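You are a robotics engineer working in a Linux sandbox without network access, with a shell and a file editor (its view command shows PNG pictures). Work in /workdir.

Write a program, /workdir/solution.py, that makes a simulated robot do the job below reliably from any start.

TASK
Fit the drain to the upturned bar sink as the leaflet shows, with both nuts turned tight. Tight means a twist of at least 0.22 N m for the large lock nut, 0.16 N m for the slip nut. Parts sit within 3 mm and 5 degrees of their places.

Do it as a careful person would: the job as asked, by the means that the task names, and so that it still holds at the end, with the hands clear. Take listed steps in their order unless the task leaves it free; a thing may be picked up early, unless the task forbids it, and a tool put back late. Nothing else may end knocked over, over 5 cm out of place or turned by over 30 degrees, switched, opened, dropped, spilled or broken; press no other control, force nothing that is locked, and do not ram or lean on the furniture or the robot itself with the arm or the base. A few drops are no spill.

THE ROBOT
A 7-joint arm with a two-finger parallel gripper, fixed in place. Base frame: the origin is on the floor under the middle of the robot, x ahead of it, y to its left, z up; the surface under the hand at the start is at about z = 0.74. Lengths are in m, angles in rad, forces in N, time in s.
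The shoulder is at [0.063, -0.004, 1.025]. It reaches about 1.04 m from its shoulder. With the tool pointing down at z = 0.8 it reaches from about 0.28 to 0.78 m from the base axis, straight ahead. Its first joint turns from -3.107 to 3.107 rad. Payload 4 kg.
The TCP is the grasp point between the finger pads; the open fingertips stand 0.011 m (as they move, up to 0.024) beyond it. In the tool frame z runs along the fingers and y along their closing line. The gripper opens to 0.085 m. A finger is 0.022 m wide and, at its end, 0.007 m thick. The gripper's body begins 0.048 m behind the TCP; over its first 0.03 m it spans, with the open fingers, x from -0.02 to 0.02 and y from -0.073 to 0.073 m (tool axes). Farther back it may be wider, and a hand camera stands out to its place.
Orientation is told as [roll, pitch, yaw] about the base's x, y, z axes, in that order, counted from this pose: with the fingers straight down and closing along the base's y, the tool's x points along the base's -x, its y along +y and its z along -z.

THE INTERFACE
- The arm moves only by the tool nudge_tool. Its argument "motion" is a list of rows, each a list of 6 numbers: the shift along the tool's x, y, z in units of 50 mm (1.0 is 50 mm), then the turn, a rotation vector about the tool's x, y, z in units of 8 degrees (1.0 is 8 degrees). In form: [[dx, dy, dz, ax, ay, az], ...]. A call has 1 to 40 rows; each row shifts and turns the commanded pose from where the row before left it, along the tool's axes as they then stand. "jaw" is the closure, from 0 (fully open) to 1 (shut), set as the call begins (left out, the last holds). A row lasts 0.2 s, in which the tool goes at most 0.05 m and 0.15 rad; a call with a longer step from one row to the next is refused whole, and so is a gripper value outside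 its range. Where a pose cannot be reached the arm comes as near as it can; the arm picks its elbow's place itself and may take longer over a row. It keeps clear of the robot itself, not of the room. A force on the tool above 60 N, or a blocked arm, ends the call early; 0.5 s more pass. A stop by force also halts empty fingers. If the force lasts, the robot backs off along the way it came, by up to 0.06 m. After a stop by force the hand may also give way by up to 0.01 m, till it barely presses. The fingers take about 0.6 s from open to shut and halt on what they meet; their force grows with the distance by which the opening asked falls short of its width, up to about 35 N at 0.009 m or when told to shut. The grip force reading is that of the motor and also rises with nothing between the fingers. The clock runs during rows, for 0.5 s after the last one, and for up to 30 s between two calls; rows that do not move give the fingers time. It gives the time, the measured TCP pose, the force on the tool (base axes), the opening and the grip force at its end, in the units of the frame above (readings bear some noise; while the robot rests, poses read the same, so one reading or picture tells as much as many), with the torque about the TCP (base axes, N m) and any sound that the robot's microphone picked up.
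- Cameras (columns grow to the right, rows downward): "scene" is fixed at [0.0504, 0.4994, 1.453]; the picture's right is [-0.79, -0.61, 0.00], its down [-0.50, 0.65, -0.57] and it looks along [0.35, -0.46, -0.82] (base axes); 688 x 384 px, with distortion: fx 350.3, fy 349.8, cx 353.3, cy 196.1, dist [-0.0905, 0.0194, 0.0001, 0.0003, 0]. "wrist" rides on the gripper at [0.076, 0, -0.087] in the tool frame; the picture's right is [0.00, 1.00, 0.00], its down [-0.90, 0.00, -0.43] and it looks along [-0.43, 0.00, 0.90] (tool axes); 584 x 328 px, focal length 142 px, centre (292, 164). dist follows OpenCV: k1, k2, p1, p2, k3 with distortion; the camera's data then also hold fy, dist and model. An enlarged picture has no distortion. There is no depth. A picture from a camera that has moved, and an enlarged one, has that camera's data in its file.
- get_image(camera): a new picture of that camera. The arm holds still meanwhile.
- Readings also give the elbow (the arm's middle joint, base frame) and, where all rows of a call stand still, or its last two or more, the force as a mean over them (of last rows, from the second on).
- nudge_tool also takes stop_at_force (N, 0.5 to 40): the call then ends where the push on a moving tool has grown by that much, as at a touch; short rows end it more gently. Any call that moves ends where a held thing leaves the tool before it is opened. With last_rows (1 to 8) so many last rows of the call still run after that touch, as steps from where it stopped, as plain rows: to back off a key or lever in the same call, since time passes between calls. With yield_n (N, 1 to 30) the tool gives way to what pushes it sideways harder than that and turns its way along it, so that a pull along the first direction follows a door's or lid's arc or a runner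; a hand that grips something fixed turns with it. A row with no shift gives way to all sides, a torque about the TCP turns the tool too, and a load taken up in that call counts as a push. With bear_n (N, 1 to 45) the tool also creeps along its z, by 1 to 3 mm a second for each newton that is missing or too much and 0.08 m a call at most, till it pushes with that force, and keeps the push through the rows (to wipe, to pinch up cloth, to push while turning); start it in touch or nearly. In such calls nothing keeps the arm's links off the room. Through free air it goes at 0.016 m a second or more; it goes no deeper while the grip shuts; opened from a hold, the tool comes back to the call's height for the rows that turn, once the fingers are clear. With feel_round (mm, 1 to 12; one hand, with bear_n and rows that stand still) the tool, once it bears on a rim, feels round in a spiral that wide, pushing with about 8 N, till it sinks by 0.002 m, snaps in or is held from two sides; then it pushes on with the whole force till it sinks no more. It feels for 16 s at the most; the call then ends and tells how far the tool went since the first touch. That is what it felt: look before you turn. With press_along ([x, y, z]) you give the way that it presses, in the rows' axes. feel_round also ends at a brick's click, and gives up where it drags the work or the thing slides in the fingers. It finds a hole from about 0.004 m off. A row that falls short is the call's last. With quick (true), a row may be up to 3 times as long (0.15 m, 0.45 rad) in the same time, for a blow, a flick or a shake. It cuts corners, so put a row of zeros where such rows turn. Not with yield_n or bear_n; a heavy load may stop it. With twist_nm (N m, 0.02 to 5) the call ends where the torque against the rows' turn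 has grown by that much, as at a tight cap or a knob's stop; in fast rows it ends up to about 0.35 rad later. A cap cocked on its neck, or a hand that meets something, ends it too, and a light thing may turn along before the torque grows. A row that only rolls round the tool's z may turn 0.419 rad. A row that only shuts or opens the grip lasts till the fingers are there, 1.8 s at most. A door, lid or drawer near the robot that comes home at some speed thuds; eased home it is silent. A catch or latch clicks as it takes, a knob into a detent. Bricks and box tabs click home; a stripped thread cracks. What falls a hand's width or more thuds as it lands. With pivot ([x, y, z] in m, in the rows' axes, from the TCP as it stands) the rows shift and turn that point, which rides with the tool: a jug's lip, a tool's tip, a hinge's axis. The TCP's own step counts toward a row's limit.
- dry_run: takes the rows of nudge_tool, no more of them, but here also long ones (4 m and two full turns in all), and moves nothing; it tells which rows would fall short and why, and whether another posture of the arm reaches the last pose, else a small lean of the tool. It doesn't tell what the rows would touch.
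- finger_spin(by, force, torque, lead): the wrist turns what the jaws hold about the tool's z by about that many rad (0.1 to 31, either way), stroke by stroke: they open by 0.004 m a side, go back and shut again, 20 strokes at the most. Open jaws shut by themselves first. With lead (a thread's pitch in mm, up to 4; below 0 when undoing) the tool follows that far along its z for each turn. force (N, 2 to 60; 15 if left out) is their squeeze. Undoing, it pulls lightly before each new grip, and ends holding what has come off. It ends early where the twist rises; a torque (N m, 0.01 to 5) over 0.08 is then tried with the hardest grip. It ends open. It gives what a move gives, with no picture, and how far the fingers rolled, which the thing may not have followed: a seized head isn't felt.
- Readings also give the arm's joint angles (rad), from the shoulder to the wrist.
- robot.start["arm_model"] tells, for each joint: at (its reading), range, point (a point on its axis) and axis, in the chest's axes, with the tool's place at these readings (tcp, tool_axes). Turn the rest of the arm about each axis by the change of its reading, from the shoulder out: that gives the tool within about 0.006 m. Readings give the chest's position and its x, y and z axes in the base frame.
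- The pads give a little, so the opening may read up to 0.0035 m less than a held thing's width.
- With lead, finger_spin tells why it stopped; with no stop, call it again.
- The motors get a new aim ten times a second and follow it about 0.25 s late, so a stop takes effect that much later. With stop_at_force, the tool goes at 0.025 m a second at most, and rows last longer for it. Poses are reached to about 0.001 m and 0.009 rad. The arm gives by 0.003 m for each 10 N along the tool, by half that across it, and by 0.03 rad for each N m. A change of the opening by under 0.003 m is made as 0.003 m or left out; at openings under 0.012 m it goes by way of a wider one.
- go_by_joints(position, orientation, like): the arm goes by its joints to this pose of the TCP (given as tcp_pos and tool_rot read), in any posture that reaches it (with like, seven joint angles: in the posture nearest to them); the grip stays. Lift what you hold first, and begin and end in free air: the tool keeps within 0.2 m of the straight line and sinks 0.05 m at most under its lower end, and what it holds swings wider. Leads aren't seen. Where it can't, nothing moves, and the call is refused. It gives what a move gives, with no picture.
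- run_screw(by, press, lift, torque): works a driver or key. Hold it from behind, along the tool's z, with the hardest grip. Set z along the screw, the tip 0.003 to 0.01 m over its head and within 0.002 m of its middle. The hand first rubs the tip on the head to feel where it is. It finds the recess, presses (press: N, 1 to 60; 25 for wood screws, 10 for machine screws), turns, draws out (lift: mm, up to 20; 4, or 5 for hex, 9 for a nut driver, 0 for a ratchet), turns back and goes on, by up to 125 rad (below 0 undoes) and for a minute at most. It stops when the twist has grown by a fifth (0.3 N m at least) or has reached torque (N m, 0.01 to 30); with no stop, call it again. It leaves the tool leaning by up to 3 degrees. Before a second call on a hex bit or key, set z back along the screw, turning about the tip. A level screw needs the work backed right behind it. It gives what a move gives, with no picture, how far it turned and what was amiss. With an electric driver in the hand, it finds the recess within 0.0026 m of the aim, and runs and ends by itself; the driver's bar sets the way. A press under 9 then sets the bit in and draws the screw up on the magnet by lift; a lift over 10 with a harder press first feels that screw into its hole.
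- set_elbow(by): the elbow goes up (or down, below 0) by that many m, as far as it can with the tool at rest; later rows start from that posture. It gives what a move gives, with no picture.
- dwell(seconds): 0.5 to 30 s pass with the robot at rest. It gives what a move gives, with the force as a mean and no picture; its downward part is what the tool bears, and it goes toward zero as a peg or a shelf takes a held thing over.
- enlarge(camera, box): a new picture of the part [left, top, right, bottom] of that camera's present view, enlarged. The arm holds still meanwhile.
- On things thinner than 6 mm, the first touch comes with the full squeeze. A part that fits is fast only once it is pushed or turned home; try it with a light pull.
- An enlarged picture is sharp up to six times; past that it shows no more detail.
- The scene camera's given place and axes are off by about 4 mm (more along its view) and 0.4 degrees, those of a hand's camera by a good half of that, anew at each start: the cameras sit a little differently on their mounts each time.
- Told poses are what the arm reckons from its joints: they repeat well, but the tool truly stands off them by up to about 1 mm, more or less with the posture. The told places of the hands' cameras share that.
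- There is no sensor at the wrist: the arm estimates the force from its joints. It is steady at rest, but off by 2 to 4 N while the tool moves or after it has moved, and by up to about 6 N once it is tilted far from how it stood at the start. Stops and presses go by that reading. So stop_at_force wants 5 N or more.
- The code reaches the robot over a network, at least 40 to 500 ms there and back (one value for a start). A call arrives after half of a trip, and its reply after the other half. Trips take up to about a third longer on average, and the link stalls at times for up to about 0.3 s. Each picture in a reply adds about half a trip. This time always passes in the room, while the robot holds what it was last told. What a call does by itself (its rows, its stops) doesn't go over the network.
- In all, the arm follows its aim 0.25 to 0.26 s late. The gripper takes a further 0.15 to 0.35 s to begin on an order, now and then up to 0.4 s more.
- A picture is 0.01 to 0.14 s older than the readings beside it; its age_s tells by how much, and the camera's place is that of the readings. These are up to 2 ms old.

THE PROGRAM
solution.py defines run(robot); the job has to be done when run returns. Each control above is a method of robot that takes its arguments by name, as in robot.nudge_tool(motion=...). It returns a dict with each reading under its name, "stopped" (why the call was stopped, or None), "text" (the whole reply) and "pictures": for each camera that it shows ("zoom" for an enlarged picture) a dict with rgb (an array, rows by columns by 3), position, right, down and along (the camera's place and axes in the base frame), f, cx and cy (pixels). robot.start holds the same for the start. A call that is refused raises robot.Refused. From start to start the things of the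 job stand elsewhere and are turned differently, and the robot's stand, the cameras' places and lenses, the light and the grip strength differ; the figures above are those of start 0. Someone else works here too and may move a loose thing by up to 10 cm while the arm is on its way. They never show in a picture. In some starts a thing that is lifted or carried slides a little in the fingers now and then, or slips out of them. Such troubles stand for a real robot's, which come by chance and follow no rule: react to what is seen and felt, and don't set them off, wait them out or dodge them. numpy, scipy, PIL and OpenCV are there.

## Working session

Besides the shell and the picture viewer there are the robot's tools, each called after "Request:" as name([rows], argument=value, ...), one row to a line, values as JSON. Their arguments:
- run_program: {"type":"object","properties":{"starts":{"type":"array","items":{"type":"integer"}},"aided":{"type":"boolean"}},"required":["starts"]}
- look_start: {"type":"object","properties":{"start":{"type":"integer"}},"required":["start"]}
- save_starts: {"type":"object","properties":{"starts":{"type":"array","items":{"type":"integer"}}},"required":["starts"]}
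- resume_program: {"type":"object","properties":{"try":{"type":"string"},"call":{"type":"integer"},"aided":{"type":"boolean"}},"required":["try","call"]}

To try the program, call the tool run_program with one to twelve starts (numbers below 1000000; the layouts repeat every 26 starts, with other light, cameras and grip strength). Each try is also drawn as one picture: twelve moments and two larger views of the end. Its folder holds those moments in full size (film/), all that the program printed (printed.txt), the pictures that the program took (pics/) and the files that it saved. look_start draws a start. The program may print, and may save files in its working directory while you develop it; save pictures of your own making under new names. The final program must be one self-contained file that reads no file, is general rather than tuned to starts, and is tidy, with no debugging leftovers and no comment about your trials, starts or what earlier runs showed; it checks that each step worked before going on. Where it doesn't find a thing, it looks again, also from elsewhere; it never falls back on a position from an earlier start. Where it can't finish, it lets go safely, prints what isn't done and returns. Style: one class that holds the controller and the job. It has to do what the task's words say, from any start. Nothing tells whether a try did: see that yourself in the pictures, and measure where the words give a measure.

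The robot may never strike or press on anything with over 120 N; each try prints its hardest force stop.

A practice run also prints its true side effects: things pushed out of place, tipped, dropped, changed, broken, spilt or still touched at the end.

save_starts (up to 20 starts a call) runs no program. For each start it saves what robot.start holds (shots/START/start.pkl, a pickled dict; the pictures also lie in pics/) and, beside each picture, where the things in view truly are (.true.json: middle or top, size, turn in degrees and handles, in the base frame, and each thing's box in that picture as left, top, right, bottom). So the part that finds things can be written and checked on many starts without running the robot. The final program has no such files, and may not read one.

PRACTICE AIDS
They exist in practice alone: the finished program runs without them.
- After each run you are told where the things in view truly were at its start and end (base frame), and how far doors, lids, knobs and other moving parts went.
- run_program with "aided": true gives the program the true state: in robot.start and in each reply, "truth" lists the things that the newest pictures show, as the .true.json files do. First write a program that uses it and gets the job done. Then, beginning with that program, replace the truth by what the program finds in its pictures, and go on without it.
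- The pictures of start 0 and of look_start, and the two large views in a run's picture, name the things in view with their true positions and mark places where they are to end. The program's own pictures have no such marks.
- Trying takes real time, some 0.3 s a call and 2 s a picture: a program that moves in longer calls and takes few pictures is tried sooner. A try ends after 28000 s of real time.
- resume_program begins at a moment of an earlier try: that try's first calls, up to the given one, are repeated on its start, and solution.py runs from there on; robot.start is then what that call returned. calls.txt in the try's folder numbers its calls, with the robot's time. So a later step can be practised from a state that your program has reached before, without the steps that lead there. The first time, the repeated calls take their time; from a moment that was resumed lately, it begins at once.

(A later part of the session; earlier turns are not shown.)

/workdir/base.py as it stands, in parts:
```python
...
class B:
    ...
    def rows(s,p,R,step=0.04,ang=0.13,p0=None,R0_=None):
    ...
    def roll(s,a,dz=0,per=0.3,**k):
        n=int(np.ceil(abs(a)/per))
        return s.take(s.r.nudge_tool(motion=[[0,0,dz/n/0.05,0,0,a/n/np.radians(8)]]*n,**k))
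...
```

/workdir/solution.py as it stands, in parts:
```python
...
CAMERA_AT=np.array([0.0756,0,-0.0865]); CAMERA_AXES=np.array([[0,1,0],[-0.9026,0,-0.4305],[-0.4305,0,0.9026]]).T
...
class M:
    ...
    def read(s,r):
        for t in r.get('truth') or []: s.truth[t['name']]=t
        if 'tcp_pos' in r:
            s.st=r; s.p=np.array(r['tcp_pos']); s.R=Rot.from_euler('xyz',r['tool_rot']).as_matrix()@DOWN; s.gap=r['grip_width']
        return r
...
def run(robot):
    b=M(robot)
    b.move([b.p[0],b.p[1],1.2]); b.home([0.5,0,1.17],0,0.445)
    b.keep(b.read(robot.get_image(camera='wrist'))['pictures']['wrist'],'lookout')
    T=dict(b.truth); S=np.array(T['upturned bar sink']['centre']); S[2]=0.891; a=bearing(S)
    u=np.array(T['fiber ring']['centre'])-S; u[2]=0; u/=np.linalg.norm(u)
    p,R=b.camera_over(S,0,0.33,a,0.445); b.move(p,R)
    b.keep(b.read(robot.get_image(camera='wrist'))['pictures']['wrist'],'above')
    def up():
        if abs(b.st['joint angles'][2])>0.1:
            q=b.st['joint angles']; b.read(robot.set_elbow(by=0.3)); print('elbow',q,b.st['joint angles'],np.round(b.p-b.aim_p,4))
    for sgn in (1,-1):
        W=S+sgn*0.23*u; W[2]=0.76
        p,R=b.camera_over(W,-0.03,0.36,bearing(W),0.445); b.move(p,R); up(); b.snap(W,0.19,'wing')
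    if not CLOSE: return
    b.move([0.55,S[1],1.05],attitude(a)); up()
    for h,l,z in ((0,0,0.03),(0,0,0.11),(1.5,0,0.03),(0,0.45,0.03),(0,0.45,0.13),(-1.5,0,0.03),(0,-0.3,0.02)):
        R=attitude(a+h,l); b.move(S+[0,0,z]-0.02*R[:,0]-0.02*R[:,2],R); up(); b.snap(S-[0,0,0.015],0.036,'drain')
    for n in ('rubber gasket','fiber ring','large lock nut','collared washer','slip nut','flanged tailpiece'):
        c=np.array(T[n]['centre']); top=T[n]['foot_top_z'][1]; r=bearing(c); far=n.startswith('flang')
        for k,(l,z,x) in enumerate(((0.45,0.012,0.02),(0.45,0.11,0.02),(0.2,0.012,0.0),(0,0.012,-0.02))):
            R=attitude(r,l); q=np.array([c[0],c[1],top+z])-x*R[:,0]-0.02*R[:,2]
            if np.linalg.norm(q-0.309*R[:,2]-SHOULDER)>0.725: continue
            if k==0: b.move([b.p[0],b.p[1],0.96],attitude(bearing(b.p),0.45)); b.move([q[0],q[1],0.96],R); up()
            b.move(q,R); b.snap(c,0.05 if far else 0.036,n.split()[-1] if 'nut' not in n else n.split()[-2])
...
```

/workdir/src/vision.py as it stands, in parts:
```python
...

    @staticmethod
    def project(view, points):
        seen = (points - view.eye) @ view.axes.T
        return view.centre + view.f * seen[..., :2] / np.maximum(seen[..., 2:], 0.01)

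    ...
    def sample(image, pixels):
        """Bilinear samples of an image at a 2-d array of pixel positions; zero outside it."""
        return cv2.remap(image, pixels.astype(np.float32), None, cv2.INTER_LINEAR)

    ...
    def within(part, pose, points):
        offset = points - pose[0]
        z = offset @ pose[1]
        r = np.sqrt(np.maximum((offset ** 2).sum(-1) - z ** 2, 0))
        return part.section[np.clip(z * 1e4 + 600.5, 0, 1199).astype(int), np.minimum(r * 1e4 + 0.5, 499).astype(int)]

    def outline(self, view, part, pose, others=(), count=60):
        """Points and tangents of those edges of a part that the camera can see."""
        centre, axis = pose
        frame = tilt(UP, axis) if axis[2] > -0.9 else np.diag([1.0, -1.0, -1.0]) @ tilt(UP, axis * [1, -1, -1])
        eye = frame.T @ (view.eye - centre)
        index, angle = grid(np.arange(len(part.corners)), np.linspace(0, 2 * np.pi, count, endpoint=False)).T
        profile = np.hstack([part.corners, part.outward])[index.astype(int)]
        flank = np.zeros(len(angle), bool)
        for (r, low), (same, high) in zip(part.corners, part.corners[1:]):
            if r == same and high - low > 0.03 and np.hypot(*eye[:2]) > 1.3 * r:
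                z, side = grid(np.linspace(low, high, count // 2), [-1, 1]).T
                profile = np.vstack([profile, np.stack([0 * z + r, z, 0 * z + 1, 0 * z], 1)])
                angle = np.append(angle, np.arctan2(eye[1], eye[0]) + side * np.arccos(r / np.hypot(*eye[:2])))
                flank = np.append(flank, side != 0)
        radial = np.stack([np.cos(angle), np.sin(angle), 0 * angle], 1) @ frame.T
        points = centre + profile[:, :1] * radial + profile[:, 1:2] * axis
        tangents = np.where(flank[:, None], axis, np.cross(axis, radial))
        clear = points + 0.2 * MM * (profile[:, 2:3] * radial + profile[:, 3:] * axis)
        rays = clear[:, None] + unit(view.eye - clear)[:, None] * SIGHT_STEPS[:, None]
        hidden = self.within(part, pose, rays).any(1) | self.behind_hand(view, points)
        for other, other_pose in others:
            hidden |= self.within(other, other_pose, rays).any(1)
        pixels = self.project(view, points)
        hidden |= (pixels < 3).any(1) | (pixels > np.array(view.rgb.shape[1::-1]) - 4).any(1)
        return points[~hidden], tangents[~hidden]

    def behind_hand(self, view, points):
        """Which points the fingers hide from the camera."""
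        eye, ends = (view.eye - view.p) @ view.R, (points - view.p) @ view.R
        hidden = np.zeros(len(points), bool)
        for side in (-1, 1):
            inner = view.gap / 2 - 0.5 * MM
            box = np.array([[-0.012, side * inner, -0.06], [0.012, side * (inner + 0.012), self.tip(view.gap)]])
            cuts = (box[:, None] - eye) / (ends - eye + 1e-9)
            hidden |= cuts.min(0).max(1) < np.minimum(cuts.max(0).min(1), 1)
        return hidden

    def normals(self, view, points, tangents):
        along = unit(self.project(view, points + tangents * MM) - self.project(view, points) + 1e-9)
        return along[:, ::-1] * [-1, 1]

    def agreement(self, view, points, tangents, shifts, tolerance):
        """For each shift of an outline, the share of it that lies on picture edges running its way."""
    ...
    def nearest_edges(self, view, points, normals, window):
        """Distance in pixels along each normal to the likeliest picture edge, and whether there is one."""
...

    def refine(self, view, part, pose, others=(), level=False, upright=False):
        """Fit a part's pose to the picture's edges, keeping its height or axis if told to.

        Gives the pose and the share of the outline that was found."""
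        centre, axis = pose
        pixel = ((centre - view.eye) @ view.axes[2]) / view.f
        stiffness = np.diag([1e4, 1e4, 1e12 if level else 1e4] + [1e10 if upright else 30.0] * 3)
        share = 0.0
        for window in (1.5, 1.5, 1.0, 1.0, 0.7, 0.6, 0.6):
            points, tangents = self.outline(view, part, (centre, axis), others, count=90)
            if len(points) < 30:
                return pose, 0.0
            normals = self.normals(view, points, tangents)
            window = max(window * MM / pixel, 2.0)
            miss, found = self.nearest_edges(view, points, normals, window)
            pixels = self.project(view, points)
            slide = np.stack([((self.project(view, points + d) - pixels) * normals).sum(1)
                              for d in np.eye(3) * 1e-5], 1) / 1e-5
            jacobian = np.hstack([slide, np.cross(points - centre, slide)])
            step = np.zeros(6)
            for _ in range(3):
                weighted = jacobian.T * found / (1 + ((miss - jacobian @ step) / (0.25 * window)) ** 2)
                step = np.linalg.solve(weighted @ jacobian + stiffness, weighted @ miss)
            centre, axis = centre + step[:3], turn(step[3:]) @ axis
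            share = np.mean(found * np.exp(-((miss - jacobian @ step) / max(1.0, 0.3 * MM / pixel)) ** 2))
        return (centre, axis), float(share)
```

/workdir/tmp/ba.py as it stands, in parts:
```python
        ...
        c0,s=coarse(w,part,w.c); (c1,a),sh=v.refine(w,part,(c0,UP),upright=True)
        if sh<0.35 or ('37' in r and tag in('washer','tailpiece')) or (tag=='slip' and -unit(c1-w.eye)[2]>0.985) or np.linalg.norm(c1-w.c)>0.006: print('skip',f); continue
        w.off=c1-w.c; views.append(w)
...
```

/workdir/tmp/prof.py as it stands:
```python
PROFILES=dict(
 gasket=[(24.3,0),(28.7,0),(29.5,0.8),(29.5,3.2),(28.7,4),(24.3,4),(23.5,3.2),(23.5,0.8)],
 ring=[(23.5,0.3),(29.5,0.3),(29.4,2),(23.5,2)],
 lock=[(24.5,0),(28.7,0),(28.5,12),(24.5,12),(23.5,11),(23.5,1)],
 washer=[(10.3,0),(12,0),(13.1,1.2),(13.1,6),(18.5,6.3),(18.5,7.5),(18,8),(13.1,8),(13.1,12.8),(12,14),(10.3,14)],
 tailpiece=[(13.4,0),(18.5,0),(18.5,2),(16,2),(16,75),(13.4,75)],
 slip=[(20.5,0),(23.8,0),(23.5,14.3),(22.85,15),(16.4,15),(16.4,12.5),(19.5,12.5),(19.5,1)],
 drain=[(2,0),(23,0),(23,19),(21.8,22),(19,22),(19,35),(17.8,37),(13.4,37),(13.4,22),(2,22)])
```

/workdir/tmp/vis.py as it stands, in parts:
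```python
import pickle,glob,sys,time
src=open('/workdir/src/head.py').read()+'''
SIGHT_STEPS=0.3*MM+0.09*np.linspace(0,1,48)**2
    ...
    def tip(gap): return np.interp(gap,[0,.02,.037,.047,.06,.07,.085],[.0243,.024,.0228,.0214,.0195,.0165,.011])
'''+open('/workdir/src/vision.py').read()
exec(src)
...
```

```bash
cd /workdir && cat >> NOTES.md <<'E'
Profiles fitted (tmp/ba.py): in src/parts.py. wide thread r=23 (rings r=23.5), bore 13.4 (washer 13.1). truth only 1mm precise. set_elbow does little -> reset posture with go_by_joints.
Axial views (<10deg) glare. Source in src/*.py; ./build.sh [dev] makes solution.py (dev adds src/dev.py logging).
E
cat > src/head.py <<'E'
"""Fit the drain to the upturned bar sink: gasket, fiber ring, lock nut, washer, tailpiece, slip nut.

Every part is a solid of revolution, and is measured by fitting its edges to pictures from the
hand's camera. A part's pose is (centre, axis); the tool's is (position, axes as columns).
"""
from types import SimpleNamespace

import cv2
import numpy as np
from scipy.spatial.transform import Rotation

MM = 0.001
UP = np.array([0.0, 0.0, 1.0])


def unit(v):
    return v / np.linalg.norm(v, axis=-1, keepdims=True)


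def turn(vector):
    return Rotation.from_rotvec(vector).as_matrix()


def tilt(start, end):
    """The shortest rotation that takes one unit vector to another."""
    normal = np.cross(start, end)
    sine = np.linalg.norm(normal)
    return turn(normal / max(sine, 1e-9) * np.arctan2(sine, start @ end))


def slant(axis):
    """A unit vector's angle from the vertical, in degrees."""
    return np.degrees(np.arccos(np.clip(axis[2], -1, 1)))


def leaning(degrees, count):
    """Unit vectors that lean from the vertical by these angles, each toward so many sides."""
    return [turn(side * UP) @ turn([0, np.radians(angle), 0]) @ UP
            for angle in degrees for side in np.arange(count if angle else 1) * 2 * np.pi / count]


def wrap(angle):
    return (angle + np.pi) % (2 * np.pi) - np.pi


def grid(*axes):
    return np.stack(np.meshgrid(*axes), -1).reshape(-1, len(axes))


def span(half, step):
    count = int(round(half / step))
    return np.arange(-count, count + 1) * step


def attitude(heading, lean=0.0):
    """Tool axes with the camera's side toward the heading and the fingers leaning that way."""
    return turn(heading * UP) @ turn([0, -lean, 0]) @ np.diag([1.0, -1.0, -1.0])


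def bearing(point):
    return np.arctan2(point[1] - SHOULDER[1], point[0] - SHOULDER[0])


def turned_part(name, profile, **traits):
    """A solid of revolution from its (radius, height) corners in mm, listed anticlockwise."""
    corners = np.array(profile, float)
    height = corners[:, 1].max()
    corners[:, 1] -= height / 2
    ahead = unit(np.roll(corners, -1, 0) - corners)
    normals = np.stack([ahead[:, 1], -ahead[:, 0]], 1)
    outward = unit(normals + np.roll(normals, 1, 0))
    section = np.zeros((1200, 500), np.uint8)
    cv2.fillPoly(section, [np.round(corners * 10 + [0, 600]).astype(np.int32)], 1)
    rims = corners[:, 0] > 0
    return SimpleNamespace(name=name, corners=corners[rims] * MM, outward=outward[rims], section=section > 0,
                           face=corners[corners[:, 1] == height / 2, 0].mean() * MM,
                           height=height * MM, radius=corners[:, 0].max() * MM, **traits)


E
cat > src/parts.py <<'E'
# The robot.
SHOULDER = np.array([0.06, 0.0, 1.025])
WRIST_TO_TCP = 0.309
WRIST_REACH = 0.725
CAMERA_PLUMB = 0.445  # the lean at which the hand's camera looks straight down
SIGHT_STEPS = 0.3 * MM + 0.09 * np.linspace(0, 1, 48) ** 2

# Heights of the table, the board on it and the sink on that, and a height at which the hand clears them all.
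TABLE = 0.74
BOARD = TABLE + 0.014
SINK = BOARD + 0.1
TRAVEL = SINK + 0.17
BOARD_HALF = np.array([0.29, 0.145])
WING = 0.225  # from the drain to the middle of either end of the board, where the parts lie
PITCH = 2 * MM

# For each part, in mm: the heights above its foot at which the fingertips may end (best first), the height
# at which the pads bear, its width there, and the heights above the sink at which its foot first meets the
# assembly and at which it is home. Its tint tells it from parts of like shape.
DRAIN = turned_part(
    "drain", [(0, 0), (23, 0), (23, 19), (21.8, 22), (19, 22.5), (19, 35), (17.8, 37), (13.4, 37), (13.4, 22), (0, 22)])
PEG = turned_part("peg", [(0, 0), (12.5, 0), (12.5, 10), (0, 10)], tint=lambda r, g, b: r > 1.15 * b)
GASKET = turned_part(
    "rubber gasket",
    [(24.3, 0), (28.8, 0), (29.5, 0.7), (29.5, 3.2), (28.8, 4), (24.3, 4), (23.5, 3.1), (23.6, 0.7)],
    tips=(-1.5, 0.7), bears=2, width=8, meets=37, home=0, tint=lambda r, g, b: max(r, g, b) < 0.55)
FIBER_RING = turned_part(
    "fiber ring", [(23.8, 0), (29, 0), (29.45, 1.4), (29.35, 2), (23.5, 2), (23.6, 0.4)],
    tips=(-3, -1.5, 0.7), bears=1, width=58.8, meets=22, home=4, tint=lambda r, g, b: r > 1.55 * g)
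LOCK_NUT = turned_part(
    "lock nut", [(24.5, 0), (28.6, 0), (28.5, 12), (24.5, 12), (23.5, 11), (23.5, 1)],
    tips=(2, 4, 6), bears=7, width=57, meets=22, home=5.7,
    tint=lambda r, g, b: 0.4 < r < 1.55 * g and b < 0.97 * g)
WASHER = turned_part(
    "collared washer", [(10.3, 0), (12, 0), (13.1, 1.2), (13.1, 6), (18, 6), (18.55, 6.6), (18.55, 7.4), (18, 8),
                        (13.1, 8), (13.1, 12.8), (12, 14), (10.3, 14)],
    tips=(3.5, 5), bears=7, width=36.8, meets=37, home=31, tint=lambda r, g, b: b > 1.2 * r)
TAILPIECE = turned_part(
    "tailpiece", [(13.4, 0), (18.4, 0), (18.5, 1.7), (16, 2), (16, 75), (13.4, 75)],
    tips=(40, 50), bears=55, width=31, meets=45, home=39, tint=lambda r, g, b: 0.7 * r < b < 1.4 * r)
SLIP_NUT = turned_part(
    "slip nut", [(20.5, 0), (23.7, 0), (23.5, 14.3), (22.85, 15), (16.4, 15), (16.4, 12.5), (19.5, 12.5), (19.5, 1)],
    tips=(3.5, 5.5, 7.5), bears=9, width=47.6, meets=114, home=28.5, tint=lambda r, g, b: 0.7 * r < b < 1.6 * r)
ORDER = (GASKET, FIBER_RING, LOCK_NUT, WASHER, TAILPIECE, SLIP_NUT)


class DrainFitter:
    """The controller and the job. A step that goes wrong raises RuntimeError."""

    def __init__(self, robot):
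        self.robot = robot
        self.note(robot.start)
        self.aim = self.p, self.R
        self.mount = np.zeros(6)  # the camera's shift and turn from its told place, in tool axes
        self.middle = None        # the point on the floor under the drain
        self.board_axes = None
        self.loose = {}           # name: (part, pose) for things that lie about
        self.rails = []           # (centre, axis, radius, half length)
        self.fitted = []          # (part, pose) for the drain and what sits on it
        self.held = None

E
cat > src/moving.py <<'E'
    # ---------------------------------------------------------------- moving

    def note(self, reply):
        self.p = np.array(reply["tcp_pos"])
        self.R = Rotation.from_euler("xyz", reply["tool_rot"]).as_matrix() @ np.diag([-1.0, 1.0, -1.0])
        self.gap = reply["grip_width"]
        self.force, self.moment = np.array(reply["force"]), np.array(reply["moment"])
        return reply

    def send(self, poses, **options):
        """Go through tool poses, one a row. Gives the reason for an early stop, or None."""
        rows, (p, R) = [], self.aim
        for next_p, next_R in poses:
            rows.append([*(R.T @ (next_p - p) / 0.05),
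                         *(Rotation.from_matrix(R.T @ next_R).as_rotvec() / np.radians(8))])
            p, R = next_p, next_R
        for first in range(0, len(rows), 40):
            reply = self.note(self.robot.nudge_tool(motion=np.array(rows[first:first + 40]).tolist(), **options))
            if reply["stopped"]:
                self.aim = self.p, self.R
                return reply["stopped"]
        self.aim = p, R
        return None

    @staticmethod
    def reachable(p, R):
        """The position, drawn in toward the shoulder as far as the arm's length demands."""
        wrist = p - WRIST_TO_TCP * R[:, 2] - SHOULDER
        excess = np.hypot(*wrist[:2]) - np.sqrt(max(WRIST_REACH ** 2 - wrist[2] ** 2, 0))
        return p - max(excess, 0) * unit(wrist * [1, 1, 0])

    def path(self, p, R, stride):
        """Poses that ease from the present aim to a new one, turning by way of the outward heading."""
        ends = []
        for position, axes in (self.aim, (p, R)):
            heading = bearing(position) + wrap(np.arctan2(axes[0, 1], -axes[1, 1]) - bearing(position))
            ends.append((position, heading, turn(-heading * UP) @ axes))
        (p0, h0, R0), (p1, h1, R1) = ends
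        rest = Rotation.from_matrix(R0.T @ R1).as_rotvec()
        count = int(max(np.linalg.norm(p1 - p0) / stride, (abs(h1 - h0) + np.linalg.norm(rest)) / 0.085)) + 1
        poses = []
        for share in 0.5 - 0.5 * np.cos(np.arange(1, count + 1) * np.pi / count):
            axes = turn((h0 + share * (h1 - h0)) * UP) @ R0 @ turn(share * rest)
            poses.append((self.reachable(p0 + share * (p1 - p0), axes), axes))
        return poses

    def move(self, p, R=None):
        """Move through free air and come to rest."""
        poses = self.path(p, self.aim[1] if R is None else R, 0.015 if self.held else 0.028)
        stopped = self.send(poses + poses[-1:])
        if stopped or np.linalg.norm(self.p - self.aim[0]) > 5 * MM:
            self.aim = self.p, self.R
            raise RuntimeError(stopped or "the arm fell short of its aim")

    def feel(self, p, force):
        """Move slowly in a straight line. Tells whether something stood in the way."""
        return bool(self.send(self.path(p, self.aim[1], 1.5 * MM), stop_at_force=force))

    def steer(self, p, R, point, height, steps):
        """Come down to a pose from a height above it, steering out the sideways error of a point of the tool."""
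        bias = np.zeros(3)
        for left in np.linspace(height, 0, steps + 1):
            if left < height:
                if self.feel(p + left * UP + bias, 10):
                    raise RuntimeError("something is in the way")
            else:
                self.move(p + left * UP, R)
            bias += 0.7 * (p + left * UP + R @ point - self.p - self.R @ point)

    def rise(self, height=TRAVEL):
        if self.aim[0][2] < height - MM:
            self.move(np.append(self.aim[0][:2], height))

    def travel(self, p, R, height=TRAVEL):
        """Go up, across and down."""
        self.rise(height)
        self.move(np.append(p[:2], max(p[2], height)), R)
        if p[2] < height:
            self.move(p, R)

    def take_posture(self, toward):
        """Stand the arm elbow up, high over the table, with the camera looking down."""
        self.rise(TRAVEL + 0.1)
        p, R = SHOULDER + turn(toward * UP) @ [0.35, 0, 0.175], attitude(toward, CAMERA_PLUMB)
        angles = Rotation.from_matrix(R @ np.diag([-1.0, 1.0, -1.0])).as_euler("xyz")
        reply = self.note(self.robot.go_by_joints(position=p.tolist(), orientation=angles.tolist(),
                                                  like=[float(toward), 0, 0, 1.5, 0, 1.2, 0]))
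        self.aim = (self.p, self.R) if reply["stopped"] else (p, R)
        self.move(p, R)

    def jaws(self, opening):
        self.send([self.aim] * 4, jaw=float(np.clip(1 - opening / 0.085, 0, 1)))

    @staticmethod
    def tip(gap):
        """How far the fingertips stand beyond the TCP at an opening."""
        return np.interp(gap / MM, [0, 20, 37, 47, 60, 70, 85], [24.3, 24, 22.8, 21.4, 19.3, 16.8, 11]) * MM

E
cat > src/room.py <<'E'
    # ---------------------------------------------------------------- keeping clear

    def hand(self, gap):
        """The hand as balls (x, y, z, radius) in tool axes."""
        tip, shut = self.tip(gap), 1 - gap / 0.085
        finger = grid(span(0.011, 0.0055), gap / 2 + np.array([0, 0.007]), tip - np.array([0, 0.012, 0.028]), [0])
        link = np.linspace([0.008, gap / 2 + 0.017, tip - 0.045, 0.012],
                           [0.008, 0.062 - 0.007 * shut, -0.085 + 0.02 * shut, 0.012], 4)
        side = np.vstack([finger, link, link * [-1, 1, 1, 1], [[0.06, 0.035, -0.15, 0.02]]])
        palm = grid(span(0.02, 0.01), span(0.03, 0.01), [-0.048], [0])
        body = grid([0], [0], np.linspace(-0.12, -0.31, 6), [0.046])
        boxes = [[0.085, 0, -0.095, 0.022], [-0.045, 0, -0.108, 0.025]]
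        return np.vstack([side, side * [1, -1, 1, 1], palm, body, boxes])

    def on_board(self, points):
        """Distances from the drain along and across the board."""
        return abs((points - self.middle) @ self.board_axes)[..., :2]

    def support(self, points):
        """The height of what a thing would lie on at these places."""
        flat = self.on_board(points)
        return np.select([(flat < 0.1).all(-1), (flat < BOARD_HALF).all(-1)], [SINK, BOARD], TABLE)

    @staticmethod
    def from_box(excess):
        """Distance from a convex solid, given by how far points lie beyond each of its bounds."""
        excess = np.stack(excess, -1)
        return np.linalg.norm(np.maximum(excess, 0), axis=-1) + np.minimum(excess.max(-1), 0)

    def clearance(self, balls, radii, things, cylinders=(), leaflet_sides=(-1, 1)):
        """Least distance of each set of balls from the sink, the leaflet, and the things and cylinders given."""
        flat, z = self.on_board(balls), balls[..., 2]
        distances = [self.from_box([self.from_box([flat[..., 0] - 0.075, flat[..., 1] - 0.075]) - 0.033, z - SINK])]
        for side in leaflet_sides:
            across = side * (balls - self.middle) @ self.board_axes[:, 1]
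            distances.append(self.from_box([0.94 * (0.168 - across) + 0.34 * (z - TABLE), z - TABLE - 0.27,
                                            flat[..., 0] - 0.28, across - 0.38]))
        for centre, axis, radius, half in [*cylinders, *((*pose, part.radius, part.height / 2) for part, pose in things)]:
            along = (balls - centre) @ axis
            distances.append(self.from_box([np.linalg.norm(balls - centre - along[..., None] * axis, axis=-1) - radius,
                                            abs(along) - half]))
        return (np.min(distances, 0) - radii).min(-1)

    def plan_grip(self, part, pose, shunned):
        """The grip on a lying part that best suits the arm's reach and the room around it."""
        centre, axis = pose
        frame, opening = tilt(UP, axis), (part.width + 14) * MM
        beside = (-25.2 * MM, 25.2 * MM) if part is GASKET else (0,)
        choices = grid(span(1.9, 0.1), np.radians(np.arange(0, 31, 5)), np.arange(len(part.tips)), beside)
        grips = []
        for swing, lean, level, side in choices:
            R = frame @ attitude(bearing(centre) + swing, lean)
            tips = part.tips[int(level)]
            bears = max(part.bears, tips + 1)
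            pads = centre + (bears * MM - part.height / 2) * axis + side * R[:, 1]
            grips.append((pads - (self.tip(part.width * MM) - (bears - tips) * MM / np.cos(lean)) * R[:, 2], R))
        p, R = (np.array(column) for column in zip(*grips))
        hand = np.vstack([self.hand(opening), self.hand(part.width * MM)])
        balls = p[:, None] + hand[:, :3] @ R.transpose(0, 2, 1)
        across = (centre - self.middle) @ self.board_axes[:, 1]
        room = self.clearance(balls, hand[:, 3], [thing for name, thing in self.loose.items() if name != part.name],
                              self.rails, [side for side in (-1, 1) if side * across < 0.16])
        floor = (balls[..., 2] - hand[:, 3] - self.support(balls)).min(1)
        reach = np.linalg.norm(p + 0.04 * UP - WRIST_TO_TCP * R[..., 2] - SHOULDER, axis=1)
        swing, lean, level, _ = choices.T
        cost = (0.3 * swing ** 2 + 4 * lean + 0.3 * level + 4 * np.exp(-room / (4 * MM))
                + np.exp((reach - WRIST_REACH) / 0.012))
        for earlier in shunned:
            cost += 1.5 * (abs(R[..., 1] @ earlier[:, 1]) > 0.93)
        cost[(room < MM) | (floor < 0.5 * MM) | (reach > WRIST_REACH)] = np.inf
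        if np.isinf(cost.min()):
            raise RuntimeError(f"the hand cannot get at the {part.name}")
        best = cost.argmin()
        return SimpleNamespace(p=p[best], R=R[best], lean=lean[best], opening=opening)

E
python3 - <<'E'
s=open('/workdir/src/vision.py').read()
a=s.index("    @staticmethod\n    def prepare"); b=s.index("    @staticmethod\n    def within")
s=s[:a]+'''    def view_of(self, picture):
        """A picture with its corrected camera, its gradients, and its thin edges as vectors of doubled angle."""
        smooth = cv2.GaussianBlur(picture["rgb"].astype(np.float32), (0, 0), 0.8)
        gx, gy = (cv2.Sobel(smooth, cv2.CV_32F, *order) / 8 for order in ((1, 0), (0, 1)))
        thin = cv2.Canny((gx * 16).astype(np.int16), (gy * 16).astype(np.int16), 24, 48, L2gradient=True)
        doubled = np.stack([(gx ** 2 - gy ** 2).sum(2), 2 * (gx * gy).sum(2)], -1)
        axes = np.array([picture["right"], picture["down"], picture["along"]])
        return SimpleNamespace(rgb=smooth, gx=gx, gy=gy, lines=unit(doubled + 1e-6) * (thin > 0)[..., None],
                               eye=picture["position"] + self.R @ self.mount[:3],
                               axes=axes @ turn(self.R @ self.mount[3:]).T, f=picture["f"],
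                               centre=np.array([picture["cx"], picture["cy"]]), p=self.p, R=self.R, gap=self.gap)

    def look(self, point, half):
        """An enlarged picture that shows half a width around a point."""
        lens = self.robot.start["pictures"]["wrist"]
        seen = CAMERA_AXES @ (self.R.T @ (point - self.p) - CAMERA_AT)
        size = np.array(lens["rgb"].shape[1::-1])
        extent = min(lens["f"] * half / max(seen[2], 0.03), size[1] / 2)
        middle = np.clip(size / 2 + lens["f"] * seen[:2] / max(seen[2], 0.03), extent, size - extent)
        box = [*np.maximum(middle - extent, 0).tolist(), *np.minimum(middle + extent, size).tolist()]
        return self.view_of(self.robot.enlarge(camera="wrist", box=box)["pictures"]["zoom"])

'''+s[b:]
a=s.index("    def outline"); b=s.index("    def normals")
s=s[:a]+'''    def outline(self, view, part, pose, others=(), count=60):
        """Points and tangents of those edges of a part that neither it nor the others hide."""
        centre, axis = pose
        frame = tilt(UP, axis)
        eye = frame.T @ (view.eye - centre)
        index, angle = grid(np.arange(len(part.corners)), np.arange(count) * 2 * np.pi / count).T
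        profile = np.hstack([part.corners, part.outward])[index.astype(int)]
        flank = np.zeros(len(angle), bool)
        for (r, low), (same, high) in zip(part.corners, part.corners[1:]):
            if r == same and high - low > 0.03 and np.hypot(*eye[:2]) > 1.3 * r:
                z, side = grid(np.linspace(low, high, count // 2), [-1, 1]).T
                profile = np.vstack([profile, np.stack([0 * z + r, z, 0 * z + 1, 0 * z], 1)])
                angle = np.append(angle, np.arctan2(eye[1], eye[0]) + side * np.arccos(r / np.hypot(*eye[:2])))
                flank = np.append(flank, side != 0)
        radial = np.stack([np.cos(angle), np.sin(angle), 0 * angle], 1) @ frame.T
        points = centre + profile[:, :1] * radial + profile[:, 1:2] * axis
        tangents = np.where(flank[:, None], axis, np.cross(axis, radial))
        clear = points + 0.2 * MM * (profile[:, 2:3] * radial + profile[:, 3:] * axis)
        rays = clear[:, None] + unit(view.eye - clear)[:, None] * SIGHT_STEPS[:, None]
        hidden = np.any([self.within(*thing, rays).any(1) for thing in [(part, pose), *others]], 0)
        return points[~hidden], tangents[~hidden]

    def in_sight(self, view, points):
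        """Which points lie inside the picture and not behind a finger."""
        pixels = self.project(view, points)
        visible = ((pixels > 3) & (pixels < np.array(view.rgb.shape[1::-1]) - 4)).all(1)
        eye, ends = (view.eye - view.p) @ view.R, (points - view.p) @ view.R
        for side in (-1, 1):
            inner = view.gap / 2 - 0.5 * MM
            box = np.array([[-0.012, side * inner, -0.06], [0.012, side * (inner + 0.012), self.tip(view.gap)]])
            cuts = (box[:, None] - eye) / (ends - eye + 1e-9)
            visible &= cuts.min(0).max(1) > np.minimum(cuts.max(0).min(1), 1)
        return visible

'''+s[b:]
a=s.index("    def refine")
s=s[:a]+'''    def refine(self, view, part, pose, others=(), upright=False):
        """Fit a part's pose to the picture's edges. Gives the pose and the share of the outline that was found."""
        centre, axis = pose
        pixel = ((centre - view.eye) @ view.axes[2]) / view.f
        stiffness = np.diag([1e4] * 3 + [1e10 if upright else 30.0] * 3)
        for window in (1.5, 1.5, 1.0, 1.0, 0.7, 0.6, 0.6):
            points, tangents = self.outline(view, part, (centre, axis), others, count=90)
            visible = self.in_sight(view, points)
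            if visible.sum() < max(30, len(points) / 2):
                return pose, 0.0
            points, normals = points[visible], self.normals(view, points, tangents)[visible]
            window = max(window * MM / pixel, 2.0)
            miss, found = self.nearest_edges(view, points, normals, window)
            pixels = self.project(view, points)
            slide = np.stack([((self.project(view, points + d) - pixels) * normals).sum(1)
                              for d in np.eye(3) * 1e-5], 1) / 1e-5
            jacobian = np.hstack([slide, np.cross(points - centre, slide)])
            step = np.zeros(6)
            for _ in range(3):
                weighted = jacobian.T * found / (1 + ((miss - jacobian @ step) / (0.25 * window)) ** 2)
                step = np.linalg.solve(weighted @ jacobian + stiffness, weighted @ miss)
            centre, axis = centre + step[:3], turn(step[3:]) @ axis
        close = np.exp(-((miss - jacobian @ step) / max(1.0, 0.3 * MM / pixel)) ** 2)
        return (centre, axis), np.mean(found * close)

    def locate(self, view, part, centre, axes, slack, others=(), upright=False):
        """A part's pose within some slack of a centre and near one of the axes, or None if it isn't there."""
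        sight = tilt(UP, unit(view.eye - centre))
        shifts = grid(span(slack, 0.7 * MM), span(slack, 0.7 * MM), span(slack, 4 * MM)) @ sight.T
        ranked = []
        for axis in axes:
            scores = self.agreement(view, *self.outline(view, part, (centre, axis), others, count=36), shifts, 0.5 * MM)
            ranked.append((scores.max(), (centre + shifts[scores.argmax()], axis)))
        ranked.sort(key=lambda entry: -entry[0])
        pose, share = max((self.refine(view, part, guess, others, upright) for _, guess in ranked[:4]),
                          key=lambda fit: fit[1])
        return pose if share > 0.45 else None

    def has_tint(self, view, part, pose):
        centre, axis = pose
        ring = np.array(leaning([90], 24)) @ tilt(UP, axis).T
        face = self.sample(view.rgb, self.project(view, centre + part.height / 2 * axis + part.face * ring[None]))
        return part.tint(*(np.median(face[0], 0) + 1) / np.median(view.rgb))

    def search(self, view, part, around, axes=(UP,)):
        """The pose of a part that lies anywhere in the surroundings of a place, or None."""
        places, scores, tried = [], [], []
        for axis in axes:
            rest = part.height / 2 * abs(axis[2]) + part.radius * np.hypot(*axis[:2])
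            for tile in around + grid(span(0.16, 0.08), span(0.16, 0.08), [0]):
                spots = tile + grid(span(0.04, 2 * MM), span(0.04, 2 * MM), [0])
                spots[:, 2] = self.support(spots) + rest
                centre = spots[len(spots) // 2]
                outline = self.outline(view, part, (centre, axis), count=20)
                rating = self.agreement(view, *outline, spots - centre, 1.2 * MM)
                best = np.argsort(rating)[-60:]
                places.extend(spots[best])
                scores.extend(rating[best])
                tried.extend([axis] * len(best))
        places, scores, fits = np.array(places), np.array(scores), []
        for _ in range(8):
            best = scores.argmax()
            scores[np.linalg.norm(places - places[best], axis=1) < 0.012] = -1
            pose, share = self.refine(view, part, (places[best], tried[best]), upright=len(axes) == 1)
            if share > 0.5 and np.linalg.norm(pose[0] - places[best]) < 0.02 and self.has_tint(view, part, pose):
                fits.append((pose, share))
        return max(fits, key=lambda fit: fit[1])[0] if fits else None

    def find_board(self, view):
        """The middle and the axes of the likeliest outline of the board with the sink's rim on it."""
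        points, tangents = [], []
        for half in (BOARD_HALF, np.array([0.125, 0.125])):
            for along, across in ((0, 1), (1, 0)):
                for place, side in grid(span(half[along] - 0.02, 0.025), [-1, 1]):
                    points.append(place * np.eye(3)[along] + side * half[across] * np.eye(3)[across])
                    tangents.append(np.eye(3)[along])
        middle, angle = self.p * [1, 1, 0] + 0.15 * self.R[:, 0] * [1, 1, 0], 0.0
        for half, step, swing in ((0.5, 0.008, np.pi / 2), (0.016, 0.002, 0.06)):
            shifts, ranked = grid(span(half, step), span(half, step), [0]), []
            for guess in angle + span(swing, 5 * step):
                axes = turn(guess * UP)
                scores = self.agreement(view, middle + BOARD * UP + points @ axes.T, tangents @ axes.T, shifts, step)
                ranked.append((scores.max(), middle + shifts[scores.argmax()], guess))
            _, middle, angle = max(ranked, key=lambda entry: entry[0])
        return middle, turn(angle * UP)

'''
open('/workdir/src/vision.py','w').write(s)
p=open('/workdir/src/parts.py').read()
p=p.replace("CAMERA_PLUMB = 0.445  # the lean at which the hand's camera looks straight down\n","""CAMERA_AT = np.array([0.076, 0.0, -0.087])
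CAMERA_AXES = np.array([[0, 1, 0], [-0.9026, 0, -0.4305], [-0.4305, 0, 0.9026]])
CAMERA_PLUMB = 0.445  # the lean at which the hand's camera looks straight down
""")
open('/workdir/src/parts.py','w').write(p)
E
cat > src/job.py <<'E'
    # ---------------------------------------------------------------- the job

    def hover_camera(self, point, back, heading):
        """Put the camera high over a point, short of it by some way, looking down."""
        R = attitude(heading, CAMERA_PLUMB)
        p = point - back * unit(R[:, 0] * [1, 1, 0]) - R @ CAMERA_AT
        self.travel(np.append(p[:2], TRAVEL + 0.01), R)

    def find_sink(self):
        """Find the board and the drain in its middle, from one lookout after another."""
        self.jaws(0.085)
        for toward in (0.0, -0.7, 0.7, -1.4, 1.4):
            self.take_posture(toward)
            self.middle, self.board_axes = self.find_board(
                self.view_of(self.robot.get_image(camera="wrist")["pictures"]["wrist"]))
            centre = self.middle + (SINK + DRAIN.height / 2) * UP
            self.hover_camera(centre, 0.09, bearing(centre))
            pose = self.locate(self.look(centre, 0.055), DRAIN, centre, [UP], 0.016, upright=True)
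            if pose:
                return self.calibrate(pose[0])
        raise RuntimeError("the sink was not found")

    def calibrate(self, centre):
        """Work out how the camera sits on its mount, and where the drain is, from views round the drain."""
        spread = np.array([2 * MM] * 3 + [0.004] * 3 + [0.02, 0.02, 0.5 * MM])
        centre = np.append(centre[:2], SINK + DRAIN.height / 2)
        equations, misses = [np.diag(0.3 * MM / spread)], [np.zeros(9)]
        for swing, lean, height in ((0, 0.2, 0.16), (-1.4, 0, 0.06), (0, 0, 0.06), (1.4, 0, 0.06)):
            self.move(centre + height * UP, attitude(bearing(centre) + swing, lean))
            view = self.look(centre, 0.04)
            pose = self.locate(view, DRAIN, centre, [UP], 0.008, upright=True)
            if pose:
                equations.append(np.hstack([view.R, np.cross(view.R.T, pose[0] - view.eye).T, -np.eye(3)]))
                misses.append(centre - pose[0])
        if len(equations) < 4:
            raise RuntimeError("the drain could not be measured")
        solution = np.linalg.lstsq(np.vstack(equations), np.concatenate(misses), rcond=None)[0]
        self.mount, centre = solution[:6], centre + solution[6:]
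        self.middle = centre * [1, 1, 0]
        self.fitted = [(DRAIN, (centre, UP))]

    def survey(self, place, back=0.05, swing=0.0):
        """Look down on a place and note every loose thing that lies upright there."""
        self.jaws(0.085)
        self.hover_camera(place, back, bearing(place) + swing)
        place = np.append(place[:2], BOARD)
        view, found = self.look(place, 0.19), set()
        for part in (PEG, *ORDER[len(self.fitted) - 1:]):
            pose = self.search(view, part, place)
            if pose:
                found.add(part.name)
                if part in (GASKET, FIBER_RING) and part.name not in self.loose:
                    along, across = self.board_axes.T[:2]
                    foot = np.append(pose[0][:2], BOARD + 4 * MM)
                    self.rails += [(foot + side * across, along, 4 * MM, 0.037) for side in (-0.018, 0.018)]
                self.loose[part.name] = part, pose
        return view, found

    def find(self, part):
        """Find a loose part: where it was last seen, else at the board's ends, else all round the sink."""
        along, across = self.board_axes.T[:2]
        places = [self.middle + WING * along, self.middle - WING * along]
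        if part.name in self.loose:
            places.insert(0, self.loose[part.name][1][0])
        for place in places:
            if part.name in self.survey(place)[1]:
                return self.loose[part.name][1]
        for place in places + [self.middle - 0.12 * across, self.middle + 0.12 * across]:
            view, found = self.survey(place, back=0.0, swing=0.6)
            pose = self.loose[part.name][1] if part.name in found else self.search(view, part, place, leaning([22], 8))
            if pose:
                return pose
        raise RuntimeError(f"the {part.name} was not found")

    def measure_lying(self, part, pose, slack):
        """A close look at a part where it lies."""
        view = self.look(pose[0], max(part.radius, part.height / 2) + slack)
        pose = self.locate(view, part, pose[0], [pose[1]], slack)
        if pose is None or not self.has_tint(view, part, pose):
            raise RuntimeError(f"the {part.name} is no longer where it was")
        return pose if slant(pose[1]) > 5 else self.refine(view, part, (pose[0], UP), upright=True)[0]

    def pick(self, part, shunned):
        pose = self.find(part)
        grip = self.plan_grip(part, pose, shunned)
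        self.jaws(grip.opening)
        above = part.height - min(part.tips) * MM + 0.025
        self.travel(grip.p + above * UP, grip.R)
        pose = self.measure_lying(part, pose, 0.012)
        self.loose[part.name] = part, pose
        grip = self.plan_grip(part, pose, shunned)
        self.move(grip.p + above * UP, grip.R)
        shunned.append(grip.R)
        self.steer(grip.p, grip.R, np.zeros(3), above - 0.015, 3)
        centre, axis = self.measure_lying(part, pose, 0.006)
        if np.linalg.norm(centre - pose[0]) > 3 * MM:
            raise RuntimeError(f"the {part.name} has shifted")
        centre = self.R.T @ (centre - self.p)
        if part is not GASKET:
            centre[1] = 0
        self.jaws((part.width - (3 if part is FIBER_RING else 9)) * MM)
        if abs(self.gap / MM - part.width) > 3:
            raise RuntimeError(f"the fingers did not get the {part.name}")
        self.held = SimpleNamespace(part=part, centre=centre, axis=self.R.T @ axis, grip=grip)
        self.move(grip.p + 0.02 * UP)
        self.measure_held()

    def measure_held(self, others=()):
        """See how the part sits in the fingers now. Gives how far its foot has moved in them."""
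        held, part = self.held, self.held.part
        if abs(self.gap / MM - part.width) > 3:
            raise RuntimeError(f"the {part.name} slipped out of the fingers")
        centre, axis = self.p + self.R @ held.centre, self.R @ held.axis
        view = self.look(centre, max(part.radius, part.height / 2) + 0.008)
        swung = [turn(angle * self.R[:, 1]) @ axis for angle in span(0.42, 0.07)]
        pose = self.locate(view, part, centre, swung, 0.008, others)
        if pose is None:
            raise RuntimeError(f"the {part.name} is not seen in the fingers")
        held.centre, held.axis = self.R.T @ (pose[0] - self.p), self.R.T @ pose[1]
        return np.linalg.norm(pose[0] - centre - part.height / 2 * (pose[1] - axis))

    def holding_at(self, foot, heading):
        """The tool pose that stands the held part upright with its foot at a point."""
        R = attitude(heading, self.held.grip.lean)
        R = tilt(R @ self.held.axis, UP) @ R
        return foot + self.held.part.height / 2 * UP - R @ self.held.centre, R

    def measure_fitted(self, index):
        """The pose of the drain or of a part on it, as the camera sees it from here."""
        part, (centre, _) = self.fitted[index]
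        others = [thing for thing in self.fitted if thing[0] is not part]
        if self.held:
            others.append((self.held.part, (self.p + self.R @ self.held.centre, self.R @ self.held.axis)))
        view = self.look(centre, max(part.radius, part.height / 2) + 0.012)
        pose = self.locate(view, part, centre, [UP], 0.004, others, upright=part is not TAILPIECE)
        if pose is None:
            raise RuntimeError(f"the {part.name} is not seen in its place")
        return pose

    def place(self, part):
        """Bring the held part down over or into what takes it, as far as the fingers can go, and let go."""
        heading = bearing(self.middle)
        taker = -1 if part in (TAILPIECE, SLIP_NUT) else 0
        top = max(pose[0][2] + thing.height / 2 for thing, pose in self.fitted)
        aside = self.middle + turn(heading * UP) @ [-0.05, 0.035, 0] + (top + 0.02) * UP
        for attempt in range(4):
            p, R = self.holding_at(aside, heading)
            self.travel(p, R, p[2])
            self.measure_held()
            self.move(*self.holding_at(aside, heading))
            centre, axis = self.measure_fitted(taker)
            mouth = centre + self.fitted[taker][0].height / 2 * axis
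            sink = mouth[2] - top + SINK
            self.move(*self.holding_at(mouth + 0.012 * UP, heading))
            self.measure_held(self.fitted)
            entry, R = self.holding_at(np.append(mouth[:2], sink + (part.meets + 1.5) * MM), heading)
            p = entry - (part.meets + 1.5 - part.home) * MM * UP
            hand = self.hand(self.gap)
            heights = np.arange(-1, 120, 0.25) * MM
            balls = p + heights[:, None, None] * UP + hand[:, :3] @ R.T
            lowest = p[2] + heights[np.argmax(self.clearance(balls, hand[:, 3], self.fitted) > 1.2 * MM)]
            entry[2] = max(entry[2], lowest)
            self.steer(entry, R, self.held.centre - part.height / 2 * self.held.axis, 0.008, 4)
            if entry[2] > lowest:
                self.feel(self.aim[0] + (lowest - entry[2]) * UP, 9)
            if self.p[2] - lowest < (9 if part is LOCK_NUT else 2.5) * MM:
                self.release()
                return
        raise RuntimeError(f"the {part.name} would not go on")

    def release(self):
        width, self.held = self.held.part.width, None
        self.jaws((width + 14) * MM)
        self.move(self.aim[0] + 0.03 * UP)

    def put_back(self):
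        """Set a held part down where it came from, open the hand and lift it."""
        if self.held and abs(self.gap / MM - self.held.part.width) < 3:
            grip = self.held.grip
            self.travel(grip.p + 0.02 * UP, grip.R, TRAVEL + 0.03)
            self.feel(grip.p, 8)
        if self.held:
            self.release()
        elif self.gap < 0.07:
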